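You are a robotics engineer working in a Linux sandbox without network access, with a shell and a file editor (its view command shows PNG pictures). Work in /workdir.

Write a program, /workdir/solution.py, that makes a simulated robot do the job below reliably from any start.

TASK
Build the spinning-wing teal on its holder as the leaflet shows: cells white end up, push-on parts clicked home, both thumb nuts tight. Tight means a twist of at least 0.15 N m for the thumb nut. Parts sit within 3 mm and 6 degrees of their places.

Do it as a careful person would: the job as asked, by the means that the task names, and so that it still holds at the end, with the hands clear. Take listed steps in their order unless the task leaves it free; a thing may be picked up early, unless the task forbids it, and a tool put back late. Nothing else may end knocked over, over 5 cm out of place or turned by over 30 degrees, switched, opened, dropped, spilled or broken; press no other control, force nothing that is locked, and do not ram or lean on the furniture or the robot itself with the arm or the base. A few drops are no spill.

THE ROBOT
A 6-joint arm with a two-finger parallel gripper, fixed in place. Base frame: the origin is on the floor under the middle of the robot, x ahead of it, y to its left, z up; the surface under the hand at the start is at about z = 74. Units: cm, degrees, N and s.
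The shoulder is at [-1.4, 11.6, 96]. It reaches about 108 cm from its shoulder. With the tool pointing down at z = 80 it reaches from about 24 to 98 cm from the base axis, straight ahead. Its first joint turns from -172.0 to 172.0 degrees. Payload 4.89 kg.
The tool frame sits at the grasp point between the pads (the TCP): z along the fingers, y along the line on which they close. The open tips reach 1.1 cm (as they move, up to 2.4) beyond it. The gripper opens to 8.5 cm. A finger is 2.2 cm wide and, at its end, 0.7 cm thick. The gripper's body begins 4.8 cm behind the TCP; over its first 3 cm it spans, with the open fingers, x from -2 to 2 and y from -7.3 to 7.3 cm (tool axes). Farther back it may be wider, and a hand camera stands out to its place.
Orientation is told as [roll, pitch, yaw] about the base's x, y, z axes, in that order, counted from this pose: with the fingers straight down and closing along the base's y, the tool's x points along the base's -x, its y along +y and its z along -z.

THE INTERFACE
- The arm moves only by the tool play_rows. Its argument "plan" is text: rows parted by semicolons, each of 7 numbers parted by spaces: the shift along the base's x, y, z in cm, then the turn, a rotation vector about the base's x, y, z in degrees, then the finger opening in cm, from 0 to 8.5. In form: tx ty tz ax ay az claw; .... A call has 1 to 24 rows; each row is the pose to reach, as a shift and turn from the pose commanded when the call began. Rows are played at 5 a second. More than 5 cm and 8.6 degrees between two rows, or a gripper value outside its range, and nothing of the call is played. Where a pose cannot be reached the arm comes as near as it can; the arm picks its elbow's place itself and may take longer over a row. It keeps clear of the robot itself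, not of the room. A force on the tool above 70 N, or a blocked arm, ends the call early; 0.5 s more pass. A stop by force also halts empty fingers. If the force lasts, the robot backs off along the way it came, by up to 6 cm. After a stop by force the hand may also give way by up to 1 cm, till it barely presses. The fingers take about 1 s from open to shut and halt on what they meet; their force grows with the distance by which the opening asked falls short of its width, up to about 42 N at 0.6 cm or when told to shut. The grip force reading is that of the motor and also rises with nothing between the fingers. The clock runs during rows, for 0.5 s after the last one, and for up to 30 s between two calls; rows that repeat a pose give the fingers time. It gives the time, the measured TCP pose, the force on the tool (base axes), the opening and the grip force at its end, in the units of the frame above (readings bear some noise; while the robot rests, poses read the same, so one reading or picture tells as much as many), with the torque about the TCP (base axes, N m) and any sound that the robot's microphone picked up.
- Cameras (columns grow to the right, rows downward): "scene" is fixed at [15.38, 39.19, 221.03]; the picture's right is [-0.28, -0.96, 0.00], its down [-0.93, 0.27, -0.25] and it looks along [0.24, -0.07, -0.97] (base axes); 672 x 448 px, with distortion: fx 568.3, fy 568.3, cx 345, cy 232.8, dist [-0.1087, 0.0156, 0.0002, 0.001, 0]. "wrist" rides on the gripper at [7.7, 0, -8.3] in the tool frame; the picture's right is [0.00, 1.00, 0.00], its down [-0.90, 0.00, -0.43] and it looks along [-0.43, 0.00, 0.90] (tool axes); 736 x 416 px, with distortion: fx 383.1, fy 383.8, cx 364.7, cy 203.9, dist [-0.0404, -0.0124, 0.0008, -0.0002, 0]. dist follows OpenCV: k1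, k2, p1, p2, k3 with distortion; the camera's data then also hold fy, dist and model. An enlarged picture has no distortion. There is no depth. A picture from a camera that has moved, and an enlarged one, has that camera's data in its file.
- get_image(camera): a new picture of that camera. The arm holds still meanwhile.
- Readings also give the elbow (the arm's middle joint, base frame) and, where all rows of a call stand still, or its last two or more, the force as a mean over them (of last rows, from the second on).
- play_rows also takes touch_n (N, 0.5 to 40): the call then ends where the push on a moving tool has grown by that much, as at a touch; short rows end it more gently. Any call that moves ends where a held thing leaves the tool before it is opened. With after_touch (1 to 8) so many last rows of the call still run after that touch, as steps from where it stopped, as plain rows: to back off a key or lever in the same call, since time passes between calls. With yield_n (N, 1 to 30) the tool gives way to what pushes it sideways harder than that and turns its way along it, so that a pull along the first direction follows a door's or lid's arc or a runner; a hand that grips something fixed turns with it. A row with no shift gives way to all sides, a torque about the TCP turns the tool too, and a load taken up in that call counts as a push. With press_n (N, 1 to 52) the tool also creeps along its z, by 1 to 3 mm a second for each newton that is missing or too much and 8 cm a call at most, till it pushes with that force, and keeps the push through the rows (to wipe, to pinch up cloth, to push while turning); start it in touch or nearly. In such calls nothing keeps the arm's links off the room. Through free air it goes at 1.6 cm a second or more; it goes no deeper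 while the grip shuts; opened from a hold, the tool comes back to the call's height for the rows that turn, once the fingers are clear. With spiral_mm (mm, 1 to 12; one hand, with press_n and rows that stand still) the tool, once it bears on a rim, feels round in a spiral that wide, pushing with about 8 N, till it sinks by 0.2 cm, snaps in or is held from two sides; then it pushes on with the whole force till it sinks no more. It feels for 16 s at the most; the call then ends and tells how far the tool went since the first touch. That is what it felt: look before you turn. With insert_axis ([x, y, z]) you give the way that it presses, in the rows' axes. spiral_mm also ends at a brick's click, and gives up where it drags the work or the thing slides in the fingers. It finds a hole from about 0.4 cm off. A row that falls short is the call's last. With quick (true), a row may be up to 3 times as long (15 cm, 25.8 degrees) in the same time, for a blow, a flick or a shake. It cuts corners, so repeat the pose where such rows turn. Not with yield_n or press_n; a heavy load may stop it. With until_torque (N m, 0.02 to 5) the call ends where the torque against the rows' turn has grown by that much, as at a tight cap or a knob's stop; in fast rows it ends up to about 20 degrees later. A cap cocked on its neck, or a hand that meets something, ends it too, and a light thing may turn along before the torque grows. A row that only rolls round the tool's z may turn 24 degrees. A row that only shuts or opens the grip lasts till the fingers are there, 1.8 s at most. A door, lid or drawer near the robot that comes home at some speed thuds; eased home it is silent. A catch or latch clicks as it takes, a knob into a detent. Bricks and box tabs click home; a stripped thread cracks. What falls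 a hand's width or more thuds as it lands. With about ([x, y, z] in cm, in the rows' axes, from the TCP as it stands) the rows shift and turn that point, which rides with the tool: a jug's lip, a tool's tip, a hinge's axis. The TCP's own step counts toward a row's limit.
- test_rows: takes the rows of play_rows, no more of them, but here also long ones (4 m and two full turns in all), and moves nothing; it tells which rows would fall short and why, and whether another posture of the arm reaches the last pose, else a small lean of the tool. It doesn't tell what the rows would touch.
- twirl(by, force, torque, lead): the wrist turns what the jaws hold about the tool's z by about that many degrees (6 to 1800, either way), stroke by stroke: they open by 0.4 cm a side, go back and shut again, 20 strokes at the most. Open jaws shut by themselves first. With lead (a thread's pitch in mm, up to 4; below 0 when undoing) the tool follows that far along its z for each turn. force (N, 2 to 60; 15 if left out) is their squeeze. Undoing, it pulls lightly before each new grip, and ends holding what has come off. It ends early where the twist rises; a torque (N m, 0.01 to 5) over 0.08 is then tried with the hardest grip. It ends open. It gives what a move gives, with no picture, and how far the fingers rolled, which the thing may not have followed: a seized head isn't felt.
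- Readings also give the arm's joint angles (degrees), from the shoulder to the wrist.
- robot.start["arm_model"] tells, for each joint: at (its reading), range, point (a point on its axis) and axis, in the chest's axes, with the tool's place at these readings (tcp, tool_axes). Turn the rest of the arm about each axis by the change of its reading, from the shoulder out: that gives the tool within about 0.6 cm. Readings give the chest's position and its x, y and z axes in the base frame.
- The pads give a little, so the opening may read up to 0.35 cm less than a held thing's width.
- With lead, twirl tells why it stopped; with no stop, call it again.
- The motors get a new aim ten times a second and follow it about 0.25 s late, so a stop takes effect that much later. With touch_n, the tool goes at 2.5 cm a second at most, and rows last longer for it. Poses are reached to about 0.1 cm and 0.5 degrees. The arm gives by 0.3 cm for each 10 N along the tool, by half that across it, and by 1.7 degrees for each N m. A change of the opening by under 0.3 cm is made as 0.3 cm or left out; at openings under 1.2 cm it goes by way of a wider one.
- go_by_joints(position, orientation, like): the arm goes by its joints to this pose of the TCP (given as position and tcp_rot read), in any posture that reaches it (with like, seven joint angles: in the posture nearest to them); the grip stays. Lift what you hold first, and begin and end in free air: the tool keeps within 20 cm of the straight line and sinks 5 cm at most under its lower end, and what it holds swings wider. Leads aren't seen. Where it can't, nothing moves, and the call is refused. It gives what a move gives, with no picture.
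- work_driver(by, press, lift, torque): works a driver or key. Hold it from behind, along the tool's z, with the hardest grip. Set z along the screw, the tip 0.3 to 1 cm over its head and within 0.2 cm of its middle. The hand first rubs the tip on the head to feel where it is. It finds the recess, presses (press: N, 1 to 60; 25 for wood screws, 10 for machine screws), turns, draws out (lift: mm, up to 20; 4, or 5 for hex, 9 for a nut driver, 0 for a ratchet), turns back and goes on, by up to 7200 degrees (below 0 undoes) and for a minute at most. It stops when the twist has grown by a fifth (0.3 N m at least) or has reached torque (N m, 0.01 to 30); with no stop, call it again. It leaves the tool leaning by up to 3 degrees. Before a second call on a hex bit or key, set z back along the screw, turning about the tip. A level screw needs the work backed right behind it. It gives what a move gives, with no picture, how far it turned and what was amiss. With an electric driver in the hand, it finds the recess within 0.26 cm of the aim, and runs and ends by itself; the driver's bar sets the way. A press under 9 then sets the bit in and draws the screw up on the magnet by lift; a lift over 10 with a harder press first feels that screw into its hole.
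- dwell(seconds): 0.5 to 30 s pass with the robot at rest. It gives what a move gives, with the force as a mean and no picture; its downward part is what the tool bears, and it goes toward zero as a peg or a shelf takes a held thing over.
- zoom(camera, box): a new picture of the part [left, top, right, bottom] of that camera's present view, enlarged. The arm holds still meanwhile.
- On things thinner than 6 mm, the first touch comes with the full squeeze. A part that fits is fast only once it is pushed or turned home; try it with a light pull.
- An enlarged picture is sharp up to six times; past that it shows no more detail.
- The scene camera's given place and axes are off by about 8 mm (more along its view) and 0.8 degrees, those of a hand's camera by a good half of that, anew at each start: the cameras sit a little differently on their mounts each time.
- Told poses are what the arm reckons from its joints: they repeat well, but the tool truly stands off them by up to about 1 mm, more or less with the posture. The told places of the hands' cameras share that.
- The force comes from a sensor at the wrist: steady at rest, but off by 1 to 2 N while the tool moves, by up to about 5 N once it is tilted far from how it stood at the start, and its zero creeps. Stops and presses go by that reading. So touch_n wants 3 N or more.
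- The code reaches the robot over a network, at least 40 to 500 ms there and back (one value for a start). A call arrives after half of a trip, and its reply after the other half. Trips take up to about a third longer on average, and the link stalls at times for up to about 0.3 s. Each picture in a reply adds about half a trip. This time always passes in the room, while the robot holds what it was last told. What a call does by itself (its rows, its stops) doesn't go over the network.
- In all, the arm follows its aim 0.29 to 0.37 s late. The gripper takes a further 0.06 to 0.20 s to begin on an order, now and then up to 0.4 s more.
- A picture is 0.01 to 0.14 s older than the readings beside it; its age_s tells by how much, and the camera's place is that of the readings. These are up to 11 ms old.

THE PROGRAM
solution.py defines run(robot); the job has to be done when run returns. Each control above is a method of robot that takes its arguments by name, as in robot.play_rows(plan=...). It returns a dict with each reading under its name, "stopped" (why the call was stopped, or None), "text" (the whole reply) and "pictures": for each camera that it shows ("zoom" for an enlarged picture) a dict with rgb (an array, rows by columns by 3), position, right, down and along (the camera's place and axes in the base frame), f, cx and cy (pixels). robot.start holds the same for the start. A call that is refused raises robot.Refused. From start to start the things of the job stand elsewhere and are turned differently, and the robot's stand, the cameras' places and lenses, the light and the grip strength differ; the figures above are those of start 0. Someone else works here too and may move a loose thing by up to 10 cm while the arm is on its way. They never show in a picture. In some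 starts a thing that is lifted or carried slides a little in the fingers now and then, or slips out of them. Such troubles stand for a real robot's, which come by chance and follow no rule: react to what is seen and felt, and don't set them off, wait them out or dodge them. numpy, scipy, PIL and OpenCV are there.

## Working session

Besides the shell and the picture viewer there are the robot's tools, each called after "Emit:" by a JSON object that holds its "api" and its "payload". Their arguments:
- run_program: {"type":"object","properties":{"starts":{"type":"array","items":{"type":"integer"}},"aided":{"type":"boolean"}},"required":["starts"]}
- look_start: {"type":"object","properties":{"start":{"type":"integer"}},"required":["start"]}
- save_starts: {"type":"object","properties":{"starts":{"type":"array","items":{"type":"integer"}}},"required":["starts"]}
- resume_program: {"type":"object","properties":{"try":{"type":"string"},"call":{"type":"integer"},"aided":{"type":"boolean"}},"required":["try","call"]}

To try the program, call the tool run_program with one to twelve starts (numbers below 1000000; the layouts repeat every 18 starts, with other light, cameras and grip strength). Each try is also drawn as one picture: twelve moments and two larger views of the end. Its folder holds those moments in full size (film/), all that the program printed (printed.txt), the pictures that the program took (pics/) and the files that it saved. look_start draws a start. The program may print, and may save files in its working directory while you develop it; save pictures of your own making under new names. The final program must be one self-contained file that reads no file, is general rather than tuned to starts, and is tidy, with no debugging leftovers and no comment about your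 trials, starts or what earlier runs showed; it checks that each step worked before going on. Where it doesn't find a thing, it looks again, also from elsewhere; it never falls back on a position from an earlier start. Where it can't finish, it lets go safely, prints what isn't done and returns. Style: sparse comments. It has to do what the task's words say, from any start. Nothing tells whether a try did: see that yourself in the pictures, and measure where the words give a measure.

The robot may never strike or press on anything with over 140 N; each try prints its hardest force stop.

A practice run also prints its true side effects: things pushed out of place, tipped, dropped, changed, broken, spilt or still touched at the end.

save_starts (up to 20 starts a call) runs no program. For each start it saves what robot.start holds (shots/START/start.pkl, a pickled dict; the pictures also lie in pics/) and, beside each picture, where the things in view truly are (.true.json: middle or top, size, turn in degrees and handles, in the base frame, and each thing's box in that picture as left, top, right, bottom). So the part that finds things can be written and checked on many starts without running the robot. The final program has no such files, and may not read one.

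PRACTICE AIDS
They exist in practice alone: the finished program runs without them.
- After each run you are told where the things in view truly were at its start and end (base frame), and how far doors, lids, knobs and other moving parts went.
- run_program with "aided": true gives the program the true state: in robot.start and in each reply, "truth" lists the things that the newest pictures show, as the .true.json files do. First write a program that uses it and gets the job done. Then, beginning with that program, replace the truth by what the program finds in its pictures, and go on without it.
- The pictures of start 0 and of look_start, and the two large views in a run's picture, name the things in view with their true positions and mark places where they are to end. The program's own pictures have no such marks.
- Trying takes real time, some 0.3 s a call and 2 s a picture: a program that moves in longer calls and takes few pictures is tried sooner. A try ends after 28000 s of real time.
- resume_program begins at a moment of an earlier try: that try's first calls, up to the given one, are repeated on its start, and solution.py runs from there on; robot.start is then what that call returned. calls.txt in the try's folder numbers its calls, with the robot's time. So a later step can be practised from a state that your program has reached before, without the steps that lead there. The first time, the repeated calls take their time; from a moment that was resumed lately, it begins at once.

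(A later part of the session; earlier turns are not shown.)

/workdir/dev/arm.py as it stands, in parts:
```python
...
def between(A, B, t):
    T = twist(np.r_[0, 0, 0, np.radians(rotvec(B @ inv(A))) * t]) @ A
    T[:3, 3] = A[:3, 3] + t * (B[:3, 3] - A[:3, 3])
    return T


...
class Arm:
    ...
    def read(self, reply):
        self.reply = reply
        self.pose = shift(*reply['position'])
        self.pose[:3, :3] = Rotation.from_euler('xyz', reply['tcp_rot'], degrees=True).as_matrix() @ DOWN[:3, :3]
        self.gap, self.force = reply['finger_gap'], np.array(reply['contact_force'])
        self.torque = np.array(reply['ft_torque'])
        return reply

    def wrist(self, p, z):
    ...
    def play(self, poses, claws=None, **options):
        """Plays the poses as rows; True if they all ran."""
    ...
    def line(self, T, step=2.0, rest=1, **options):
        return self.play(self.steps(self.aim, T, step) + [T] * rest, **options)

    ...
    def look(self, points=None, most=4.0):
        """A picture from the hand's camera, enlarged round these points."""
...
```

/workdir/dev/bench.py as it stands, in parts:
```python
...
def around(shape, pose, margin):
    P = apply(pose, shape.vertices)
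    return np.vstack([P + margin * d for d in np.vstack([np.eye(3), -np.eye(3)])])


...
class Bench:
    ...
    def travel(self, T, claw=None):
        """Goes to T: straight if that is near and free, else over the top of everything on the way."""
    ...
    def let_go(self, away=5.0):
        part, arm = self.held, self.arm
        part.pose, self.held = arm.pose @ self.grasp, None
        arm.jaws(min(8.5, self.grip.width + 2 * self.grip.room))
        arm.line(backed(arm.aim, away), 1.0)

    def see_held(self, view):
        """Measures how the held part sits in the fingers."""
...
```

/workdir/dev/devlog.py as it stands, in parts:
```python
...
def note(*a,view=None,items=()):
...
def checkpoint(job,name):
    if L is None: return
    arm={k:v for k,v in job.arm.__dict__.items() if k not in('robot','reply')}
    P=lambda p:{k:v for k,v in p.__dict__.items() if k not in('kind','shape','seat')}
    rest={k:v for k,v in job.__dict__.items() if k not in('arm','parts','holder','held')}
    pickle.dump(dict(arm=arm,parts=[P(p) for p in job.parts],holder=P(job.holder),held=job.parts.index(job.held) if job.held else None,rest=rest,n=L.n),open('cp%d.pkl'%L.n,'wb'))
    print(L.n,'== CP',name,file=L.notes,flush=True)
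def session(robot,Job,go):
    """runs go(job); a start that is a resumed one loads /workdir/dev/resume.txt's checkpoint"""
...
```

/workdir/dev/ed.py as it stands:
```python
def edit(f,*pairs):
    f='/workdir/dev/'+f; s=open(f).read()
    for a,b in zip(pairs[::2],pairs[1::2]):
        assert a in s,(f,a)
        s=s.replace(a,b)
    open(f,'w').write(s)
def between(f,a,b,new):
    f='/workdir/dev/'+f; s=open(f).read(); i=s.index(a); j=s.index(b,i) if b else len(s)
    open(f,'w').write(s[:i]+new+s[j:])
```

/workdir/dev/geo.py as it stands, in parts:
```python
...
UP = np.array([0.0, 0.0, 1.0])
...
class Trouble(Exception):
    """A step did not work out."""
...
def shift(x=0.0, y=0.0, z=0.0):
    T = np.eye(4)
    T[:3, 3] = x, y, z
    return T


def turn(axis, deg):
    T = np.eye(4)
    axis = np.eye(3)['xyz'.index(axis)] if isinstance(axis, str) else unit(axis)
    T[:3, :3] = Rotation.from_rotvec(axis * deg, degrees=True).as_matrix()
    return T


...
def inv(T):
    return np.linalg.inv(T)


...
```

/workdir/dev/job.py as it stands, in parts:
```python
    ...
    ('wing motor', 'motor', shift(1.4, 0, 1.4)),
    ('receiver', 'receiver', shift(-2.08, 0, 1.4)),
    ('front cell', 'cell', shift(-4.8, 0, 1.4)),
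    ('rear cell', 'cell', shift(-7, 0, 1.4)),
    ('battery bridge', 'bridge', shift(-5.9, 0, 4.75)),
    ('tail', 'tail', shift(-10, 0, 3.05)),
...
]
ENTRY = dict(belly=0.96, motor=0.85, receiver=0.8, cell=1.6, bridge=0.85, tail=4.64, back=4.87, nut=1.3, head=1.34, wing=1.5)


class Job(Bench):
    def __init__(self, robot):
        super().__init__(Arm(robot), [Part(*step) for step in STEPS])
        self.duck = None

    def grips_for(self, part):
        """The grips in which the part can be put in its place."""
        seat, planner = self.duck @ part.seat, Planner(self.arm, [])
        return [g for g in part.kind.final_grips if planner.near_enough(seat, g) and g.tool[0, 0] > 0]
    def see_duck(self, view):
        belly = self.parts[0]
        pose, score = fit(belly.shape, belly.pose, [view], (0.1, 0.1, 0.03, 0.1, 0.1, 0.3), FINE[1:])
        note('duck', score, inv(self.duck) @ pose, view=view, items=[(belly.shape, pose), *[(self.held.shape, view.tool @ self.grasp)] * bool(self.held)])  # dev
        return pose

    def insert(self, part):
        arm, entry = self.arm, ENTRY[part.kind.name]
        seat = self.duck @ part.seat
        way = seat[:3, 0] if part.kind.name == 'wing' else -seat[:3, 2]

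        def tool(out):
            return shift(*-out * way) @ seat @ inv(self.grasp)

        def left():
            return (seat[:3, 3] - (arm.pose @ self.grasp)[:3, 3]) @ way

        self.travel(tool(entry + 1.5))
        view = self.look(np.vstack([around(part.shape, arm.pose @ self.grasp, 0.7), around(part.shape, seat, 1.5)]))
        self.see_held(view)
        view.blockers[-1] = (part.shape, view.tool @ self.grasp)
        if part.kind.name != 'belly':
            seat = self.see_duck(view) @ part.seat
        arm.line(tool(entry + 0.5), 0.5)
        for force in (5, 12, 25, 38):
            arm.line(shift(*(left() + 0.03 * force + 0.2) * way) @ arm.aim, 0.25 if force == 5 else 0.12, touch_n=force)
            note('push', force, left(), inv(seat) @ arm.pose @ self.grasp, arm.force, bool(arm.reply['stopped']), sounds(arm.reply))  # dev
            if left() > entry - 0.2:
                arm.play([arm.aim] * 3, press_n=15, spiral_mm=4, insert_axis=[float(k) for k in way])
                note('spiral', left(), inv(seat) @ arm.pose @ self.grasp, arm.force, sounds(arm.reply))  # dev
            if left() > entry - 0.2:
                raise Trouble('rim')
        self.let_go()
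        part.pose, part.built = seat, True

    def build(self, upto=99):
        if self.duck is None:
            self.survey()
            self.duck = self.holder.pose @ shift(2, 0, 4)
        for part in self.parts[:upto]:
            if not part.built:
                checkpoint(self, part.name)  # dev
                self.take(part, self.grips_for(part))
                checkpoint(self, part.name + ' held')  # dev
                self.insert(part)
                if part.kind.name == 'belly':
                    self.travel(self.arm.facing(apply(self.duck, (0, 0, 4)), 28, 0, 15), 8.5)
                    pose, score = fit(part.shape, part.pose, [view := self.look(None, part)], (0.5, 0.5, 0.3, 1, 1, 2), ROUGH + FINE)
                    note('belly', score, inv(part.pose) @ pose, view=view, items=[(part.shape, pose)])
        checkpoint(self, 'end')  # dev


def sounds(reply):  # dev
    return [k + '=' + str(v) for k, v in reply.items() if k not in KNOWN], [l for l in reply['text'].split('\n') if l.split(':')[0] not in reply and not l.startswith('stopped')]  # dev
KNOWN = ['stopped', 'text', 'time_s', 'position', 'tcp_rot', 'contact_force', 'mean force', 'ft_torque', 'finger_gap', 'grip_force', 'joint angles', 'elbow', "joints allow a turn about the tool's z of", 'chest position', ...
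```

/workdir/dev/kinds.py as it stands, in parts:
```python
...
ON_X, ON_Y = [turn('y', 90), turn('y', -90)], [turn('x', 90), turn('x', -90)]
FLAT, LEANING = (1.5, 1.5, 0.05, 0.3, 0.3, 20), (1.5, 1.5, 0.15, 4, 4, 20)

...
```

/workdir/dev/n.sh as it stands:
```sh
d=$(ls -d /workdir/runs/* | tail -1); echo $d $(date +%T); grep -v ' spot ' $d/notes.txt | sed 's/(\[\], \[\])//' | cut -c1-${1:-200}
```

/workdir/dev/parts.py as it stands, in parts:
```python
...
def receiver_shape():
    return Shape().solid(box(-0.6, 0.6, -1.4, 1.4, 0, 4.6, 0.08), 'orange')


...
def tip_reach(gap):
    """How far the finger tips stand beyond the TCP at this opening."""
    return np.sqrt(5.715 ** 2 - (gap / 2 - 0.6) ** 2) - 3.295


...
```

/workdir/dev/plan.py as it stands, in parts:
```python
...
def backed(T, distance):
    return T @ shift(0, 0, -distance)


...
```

View /workdir/pics/m.png

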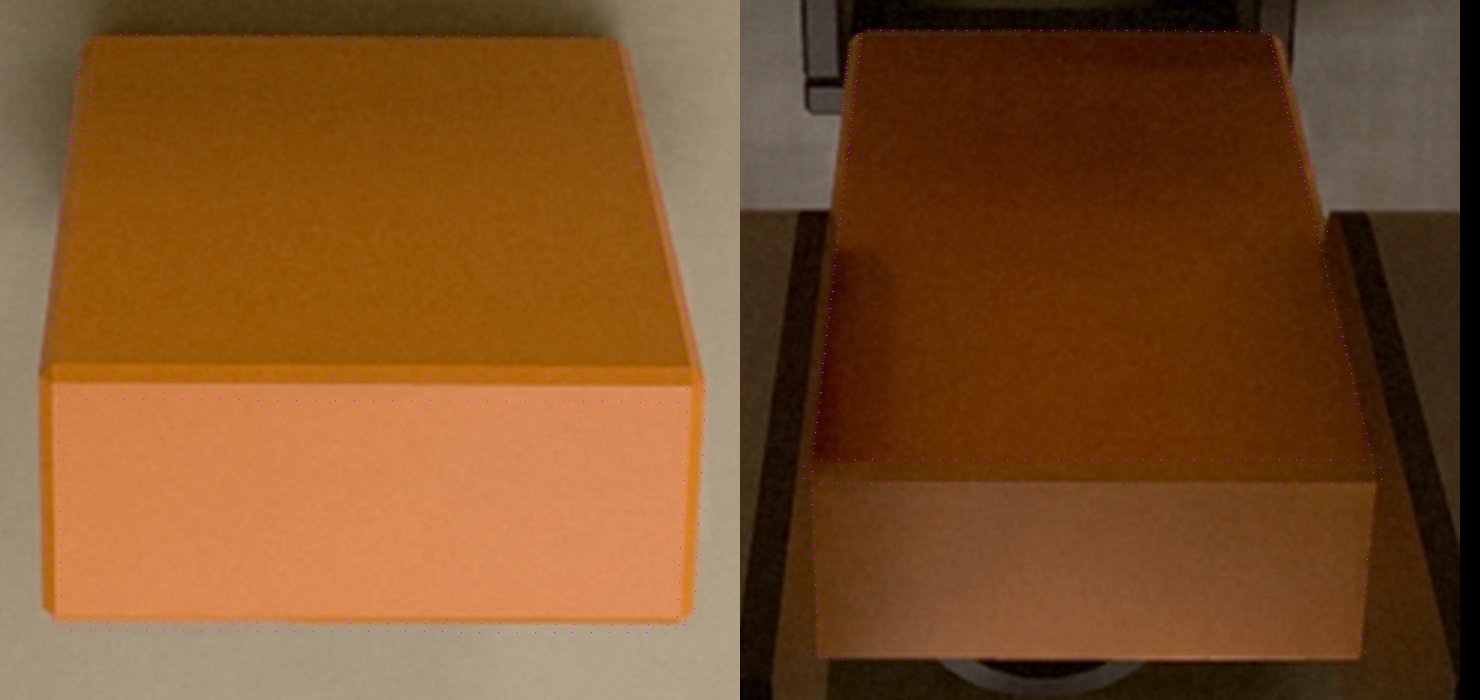

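```bash
cd /workdir/dev && python3 - <<'E'
from ed import *
edit('parts.py',"0, 4.6, 0.08)","0, 4.6, 0.07)")
edit('kinds.py',"(1.5, 1.5, 0.05, 0.3, 0.3, 20)","(1.5, 1.5, 0.07, 0.3, 0.3, 20)")
edit('arm.py',"        self.torque = np.array(reply['ft_torque'])\n","        self.torque = np.array(reply['ft_torque'])\n        self.clicks += sum(str(reply.get('heard')).count(sound) for sound in ('snap', 'click'))\n")
edit('job.py',"shift(-2.08, 0, 1.4)","shift(-2.03, 0, 1.4)","receiver=0.8","receiver=1.2","shift(2, 0, 4)","shift(2.2, 0, 4)","shift(-5.9, 0, 4.75)","shift(-5.9, 0, 4.8)")
between('job.py','    def insert','    def build','''    def left(self, seat):
        """How far the held part is from its seat, along the way it goes in."""
        return (seat[:3, 3] - (self.arm.pose @ self.grasp)[:3, 3]) @ way_in(self.held, seat)

    def align(self, part):
        """Brings the held part just before its seat, and tells where that is."""
        arm, entry = self.arm, ENTRY[part.kind.name]

        def before(distance):
            return shift(*-distance * way_in(part, seat)) @ seat @ inv(self.grasp)

        seat = self.duck @ part.seat
        self.travel(before(entry + 1.5))
        view = self.look(np.vstack([around(part.shape, arm.pose @ self.grasp, 0.7), around(part.shape, seat, 1.5)]))
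        self.see_held(view)
        view.blockers[-1] = (part.shape, view.tool @ self.grasp)
        if part.kind.name != 'belly':
            seat = self.see_duck(view) @ part.seat
        arm.line(before(entry + 0.5), 0.5)
        return seat

    def push(self, way, distance, force):
        self.arm.line(shift(*(distance + 0.033 * force + 0.2) * way) @ self.arm.pose, 0.25 if force < 8 else 0.12, touch_n=force)

    def insert(self, part):
        arm, entry = self.arm, ENTRY[part.kind.name]
        seat = self.align(part)
        way = way_in(part, seat)
        arm.clicks = 0
        self.push(way, self.left(seat), 5)
        note('touch', inv(seat) @ arm.pose @ self.grasp, arm.force, arm.reply.get('heard'))  # dev
        if part.kind.name == 'nut':  # dev
            checkpoint(self, 'nut on')  # dev
            raise Trouble('nut')  # dev
        if self.left(seat) > entry - 0.25:
            arm.play([arm.aim] * 3, press_n=15, spiral_mm=4, insert_axis=[float(k) for k in way])
            note('spiral', inv(seat) @ arm.pose @ self.grasp, arm.force, arm.reply.get('heard'), arm.reply['stopped'])  # dev
        if self.left(seat) > entry - 0.25:
            raise Trouble('rim')
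        for force in (12, 22, 30):
            if arm.clicks:
                break
            self.push(way, max(0.0, self.left(seat)), force)
            note('push', force, inv(seat) @ arm.pose @ self.grasp, arm.force, arm.reply.get('heard'))  # dev
        self.let_go()
        part.pose, part.built = seat, True

    def press(self, spot, force):
        """Presses down on this pose's origin with the shut finger tips."""
        arm = self.arm
        T = spot @ turn('x', 180) @ shift(0, 0, -tip_reach(0))
        self.travel(backed(T, 2), 0.0)
        self.push(-UP, 2.0, 5)
        note('press touch', inv(T) @ arm.pose)  # dev
        self.push(-UP, 0.3, force)
        note('press', inv(T) @ arm.pose, arm.force, arm.reply.get('heard'))  # dev
        arm.line(backed(T, 3), 1.0)

''')
edit('job.py','class Job(Bench)','''def way_in(part, seat):
    return seat[:3, 0] if part.kind.name == 'wing' else -seat[:3, 2]


class Job(Bench)''')
between('job.py','\n\ndef sounds',None,'')
E
cat > ../solution.py <<'E'
import sys; sys.path.insert(0,'/workdir/dev')
from job import *
import devlog
def go(j):
    j.duck=j.parts[0].pose=j.holder.pose@shift(2.2,0,4)
    j.press(j.duck@shift(-12,0,3.95),28)
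    j.build(9)
def run(robot): devlog.session(robot,Job,go)
E
echo /workdir/runs/014_start0/cp175.pkl > resume.txt; tail -1 ../runs/014_start0/calls.txt
```

```text
175 415.6 s play_rows
```

Emit:
{"api": "resume_program", "payload": {"try": "014_start0", "call": 175}}

```text
start 0: the program ran to its end; ended at 483 s after 29 calls; force stops 0; side effects: teal nut0 is still touched; picture: runs/015_start0/film.png
truly, at the start (base frame, cm): battery cell middle [47.8, 23.0, 75.6], turned -154.0 degrees; battery cell middle [43.1, 47.4, 75.6], turned -53.0 degrees; teal tail middle [74.8, 35.1, 74.4], turned -8.0 degrees; back shell middle [73.6, 50.7, 77.2], turned 172.0 degrees; belly shell middle [55.8, 34.7, 78.5], turned -178.0 degrees; wing motor middle [74.5, 23.7, 76.2], turned -14.0 degrees; battery bridge middle [71.2, 62.7, 74.5], turned -67.0 degrees; remote receiver middle [69.7, 2.3, 74.6], turned -139.0 degrees; thumb nut middle [47.7, 58.5, 74.7], turned 144.0 degrees; thumb nut middle [44.7, 64.1, 74.7], turned -7.0 degrees; teal head middle [56.7, 4.8, 75.7], turned 74.0 degrees; decoy wing middle [49.3, -14.0, 76.0], turned 0.0 degrees; decoy wing middle [60.3, -14.0, 76.0], turned 0.0 degrees
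truly, at the end (base frame, cm): teal tail middle [72.1, 18.9, 81.5], turned 180.0 degrees; back shell middle [59.8, 19.1, 85.2], turned -180.0 degrees; belly shell middle [59.6, 19.0, 82.5], turned 180.0 degrees; thumb nut middle [53.0, 19.0, 87.0], turned 100.0 degrees; thumb nut middle [44.7, 64.1, 74.7], turned -7.0 degrees; teal head middle [56.7, 4.8, 75.7], turned 74.0 degrees; decoy wing middle [49.3, -14.0, 76.0], turned 0.0 degrees; decoy wing middle [60.3, -14.0, 76.0], turned 0.0 degrees; leaflet middle [92.7, 18.1, 87.3], turned -92.0 degrees
Traceback (most recent call last):
  File "/workdir/dev/devlog.py", line 55, in session
    try: go(job)
         ~~^^^^^
  File "solution.py", line 7, in go
    j.build(9)
    ~~~~~~~^^^
  File "/workdir/dev/job.py", line 109, in build
    self.insert(part)
    ~~~~~~~~~~~^^^^^^
  File "/workdir/dev/job.py", line 75, in insert
    raise Trouble('nut')  # dev
    ^^^^^^^^^^^^^^^^^^^^
geo.Trouble: nut
```

```bash
sh /workdir/dev/n.sh
```

```text
/workdir/runs/015_start0 18:34:28
177 press touch <-0.11 0.00 0.01|-0.0 0.4 -0.0>
178 press <-0.20 0.02 -0.01|0.3 0.3 -0.0> [-1.50 0.80 2.50] None
179 == CP back shell
181 locate back shell 0.77 <0.05 0.03 -0.02|-0.0 0.0 -0.2> #1
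184 pick back shell -0.01 <0.04 0.02 0.09|0.0 0.1 0.2> [-1.10 0.80 0.00]
185 == CP back shell held
187 held back shell 0.79 <0.02 -0.01 0.02|-0.0 -0.2 -0.2> free 0.79 <0.02 -0.01 0.03|-0.0 -0.2 -0.2> #2
187 duck 0.00 <-0.00 -0.00 0.00|0.0 -0.0 0.0> #3
189 touch <-0.02 -0.05 -0.02|-0.1 0.1 0.2> [-1.30 -0.50 -0.40] None
190 push 12 <-0.02 -0.04 -0.03|-0.2 0.1 0.2> [-1.30 -0.30 0.30] None
191 push 22 <-0.02 -0.04 -0.03|-0.2 0.1 0.2> [-6.20 -0.60 20.60] None
192 push 30 <-0.05 -0.04 -0.03|-0.2 0.3 0.3> [-7.80 -0.80 27.30] None
194 == CP front thumb nut
196 locate front thumb nut 0.88 <-0.04 -0.02 -0.02|-0.0 -0.0 -0.0> #4
199 pick front thumb nut -0.03 <0.01 0.03 0.00|0.3 -0.0 -0.3> [-1.40 0.20 0.10]
200 == CP front thumb nut held
202 held front thumb nut 0.95 <0.03 0.00 0.03|-0.4 -0.2 -0.0> free 0.95 <0.00 0.00 0.06|-0.4 -0.3 -0.0> #5
202 duck 0.67 <0.01 -0.00 -0.00|-0.0 0.0 -0.0> #6
204 touch <0.00 0.05 0.56|0.2 -0.1 0.1> [-0.90 0.40 0.40] None
204 == CP nut on
204 EXC Trouble('nut')
```

```bash
cd /workdir; wc -l dev/*.py; cat solution.py; cat dev/job.py
```

```text
   157 dev/arm.py
    27 dev/ba.py
   222 dev/bench.py
    34 dev/colours.py
     4 dev/common0.py
    37 dev/data.py
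    58 dev/devlog.py
    18 dev/e1.py
    30 dev/e2.py
    30 dev/e3.py
    14 dev/e4.py
     9 dev/ed.py
    48 dev/explib.py
    16 dev/explib2.py
   281 dev/geo.py
   114 dev/job.py
    70 dev/kinds.py
    34 dev/l_belly.py
    22 dev/l_fing.py
    19 dev/l_holder.py
    19 dev/l_joint.py
    54 dev/l_small.py
    51 dev/l_small2.py
    84 dev/learn.py
    16 dev/mont.py
     5 dev/om.py
   152 dev/parts.py
    77 dev/plan.py
   239 dev/see.py
     5 dev/sv.py
    10 dev/t1.py
    24 dev/t2.py
    30 dev/t3.py
  2010 total
import sys; sys.path.insert(0,'/workdir/dev')
from job import *
import devlog
def go(j):
    j.duck=j.parts[0].pose=j.holder.pose@shift(2.2,0,4)
    j.press(j.duck@shift(-12,0,3.95),28)
    j.build(9)
def run(robot): devlog.session(robot,Job,go)
from bench import *
from devlog import note, checkpoint  # dev

STEPS = [
    ('belly shell', 'belly', shift()),
    ('wing motor', 'motor', shift(1.4, 0, 1.4)),
    ('receiver', 'receiver', shift(-2.03, 0, 1.4)),
    ('front cell', 'cell', shift(-4.8, 0, 1.4)),
    ('rear cell', 'cell', shift(-7, 0, 1.4)),
    ('battery bridge', 'bridge', shift(-5.9, 0, 4.8)),
    ('tail', 'tail', shift(-10, 0, 3.05)),
    ('back shell', 'back', shift(0, 0, 4)),
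    ('front thumb nut', 'nut', shift(6.6, 0, 7.6)),
    ('rear thumb nut', 'nut', shift(-10, 0, 6.4)),
    ('head', 'head', shift(10.39, 0, 5.8)),
    ('left wing', 'wing', shift(1.4, 6.19, 4.01) @ turn('z', -90)),
    ('right wing', 'wing', shift(1.4, -6.19, 4.01) @ turn('z', 90)),
]
ENTRY = dict(belly=0.96, motor=0.85, receiver=1.2, cell=1.6, bridge=0.85, tail=4.64, back=4.87, nut=1.3, head=1.34, wing=1.5)


def way_in(part, seat):
    return seat[:3, 0] if part.kind.name == 'wing' else -seat[:3, 2]


class Job(Bench):
    def __init__(self, robot):
        super().__init__(Arm(robot), [Part(*step) for step in STEPS])
        self.duck = None

    def grips_for(self, part):
        """The grips in which the part can be put in its place."""
        seat, planner = self.duck @ part.seat, Planner(self.arm, [])
        return [g for g in part.kind.final_grips if planner.near_enough(seat, g) and g.tool[0, 0] > 0]

    def see_duck(self, view):
        belly = self.parts[0]
        pose, score = fit(belly.shape, belly.pose, [view], (0.1, 0.1, 0.03, 0.1, 0.1, 0.3), FINE[1:])
        note('duck', score, inv(self.duck) @ pose, view=view, items=[(belly.shape, pose), *[(self.held.shape, view.tool @ self.grasp)] * bool(self.held)])  # dev
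        return pose

    def left(self, seat):
        """How far the held part is from its seat, along the way it goes in."""
        return (seat[:3, 3] - (self.arm.pose @ self.grasp)[:3, 3]) @ way_in(self.held, seat)

    def align(self, part):
        """Brings the held part just before its seat, and tells where that is."""
        arm, entry = self.arm, ENTRY[part.kind.name]

        def before(distance):
            return shift(*-distance * way_in(part, seat)) @ seat @ inv(self.grasp)

        seat = self.duck @ part.seat
        self.travel(before(entry + 1.5))
        view = self.look(np.vstack([around(part.shape, arm.pose @ self.grasp, 0.7), around(part.shape, seat, 1.5)]))
        self.see_held(view)
        view.blockers[-1] = (part.shape, view.tool @ self.grasp)
        if part.kind.name != 'belly':
            seat = self.see_duck(view) @ part.seat
        arm.line(before(entry + 0.5), 0.5)
        return seat

    def push(self, way, distance, force):
        self.arm.line(shift(*(distance + 0.033 * force + 0.2) * way) @ self.arm.pose, 0.25 if force < 8 else 0.12, touch_n=force)

    def insert(self, part):
        arm, entry = self.arm, ENTRY[part.kind.name]
        seat = self.align(part)
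        way = way_in(part, seat)
        arm.clicks = 0
        self.push(way, self.left(seat), 5)
        note('touch', inv(seat) @ arm.pose @ self.grasp, arm.force, arm.reply.get('heard'))  # dev
        if part.kind.name == 'nut':  # dev
            checkpoint(self, 'nut on')  # dev
            raise Trouble('nut')  # dev
        if self.left(seat) > entry - 0.25:
            arm.play([arm.aim] * 3, press_n=15, spiral_mm=4, insert_axis=[float(k) for k in way])
            note('spiral', inv(seat) @ arm.pose @ self.grasp, arm.force, arm.reply.get('heard'), arm.reply['stopped'])  # dev
        if self.left(seat) > entry - 0.25:
            raise Trouble('rim')
        for force in (12, 22, 30):
            if arm.clicks:
                break
            self.push(way, max(0.0, self.left(seat)), force)
            note('push', force, inv(seat) @ arm.pose @ self.grasp, arm.force, arm.reply.get('heard'))  # dev
        self.let_go()
        part.pose, part.built = seat, True

    def press(self, spot, force):
        """Presses down on this pose's origin with the shut finger tips."""
        arm = self.arm
        T = spot @ turn('x', 180) @ shift(0, 0, -tip_reach(0))
        self.travel(backed(T, 2), 0.0)
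        self.push(-UP, 2.0, 5)
        note('press touch', inv(T) @ arm.pose)  # dev
        self.push(-UP, 0.3, force)
        note('press', inv(T) @ arm.pose, arm.force, arm.reply.get('heard'))  # dev
        arm.line(backed(T, 3), 1.0)

    def build(self, upto=99):
        if self.duck is None:
            self.survey()
            self.duck = self.holder.pose @ shift(2.2, 0, 4)
        for part in self.parts[:upto]:
            if not part.built:
                checkpoint(self, part.name)  # dev
                self.take(part, self.grips_for(part))
                checkpoint(self, part.name + ' held')  # dev
                self.insert(part)
                if part.kind.name == 'belly':
                    self.travel(self.arm.facing(apply(self.duck, (0, 0, 4)), 28, 0, 15), 8.5)
                    pose, score = fit(part.shape, part.pose, [view := self.look(None, part)], (0.5, 0.5, 0.3, 1, 1, 2), ROUGH + FINE)
                    note('belly', score, inv(part.pose) @ pose, view=view, items=[(part.shape, pose)])
        checkpoint(self, 'end')  # dev
```

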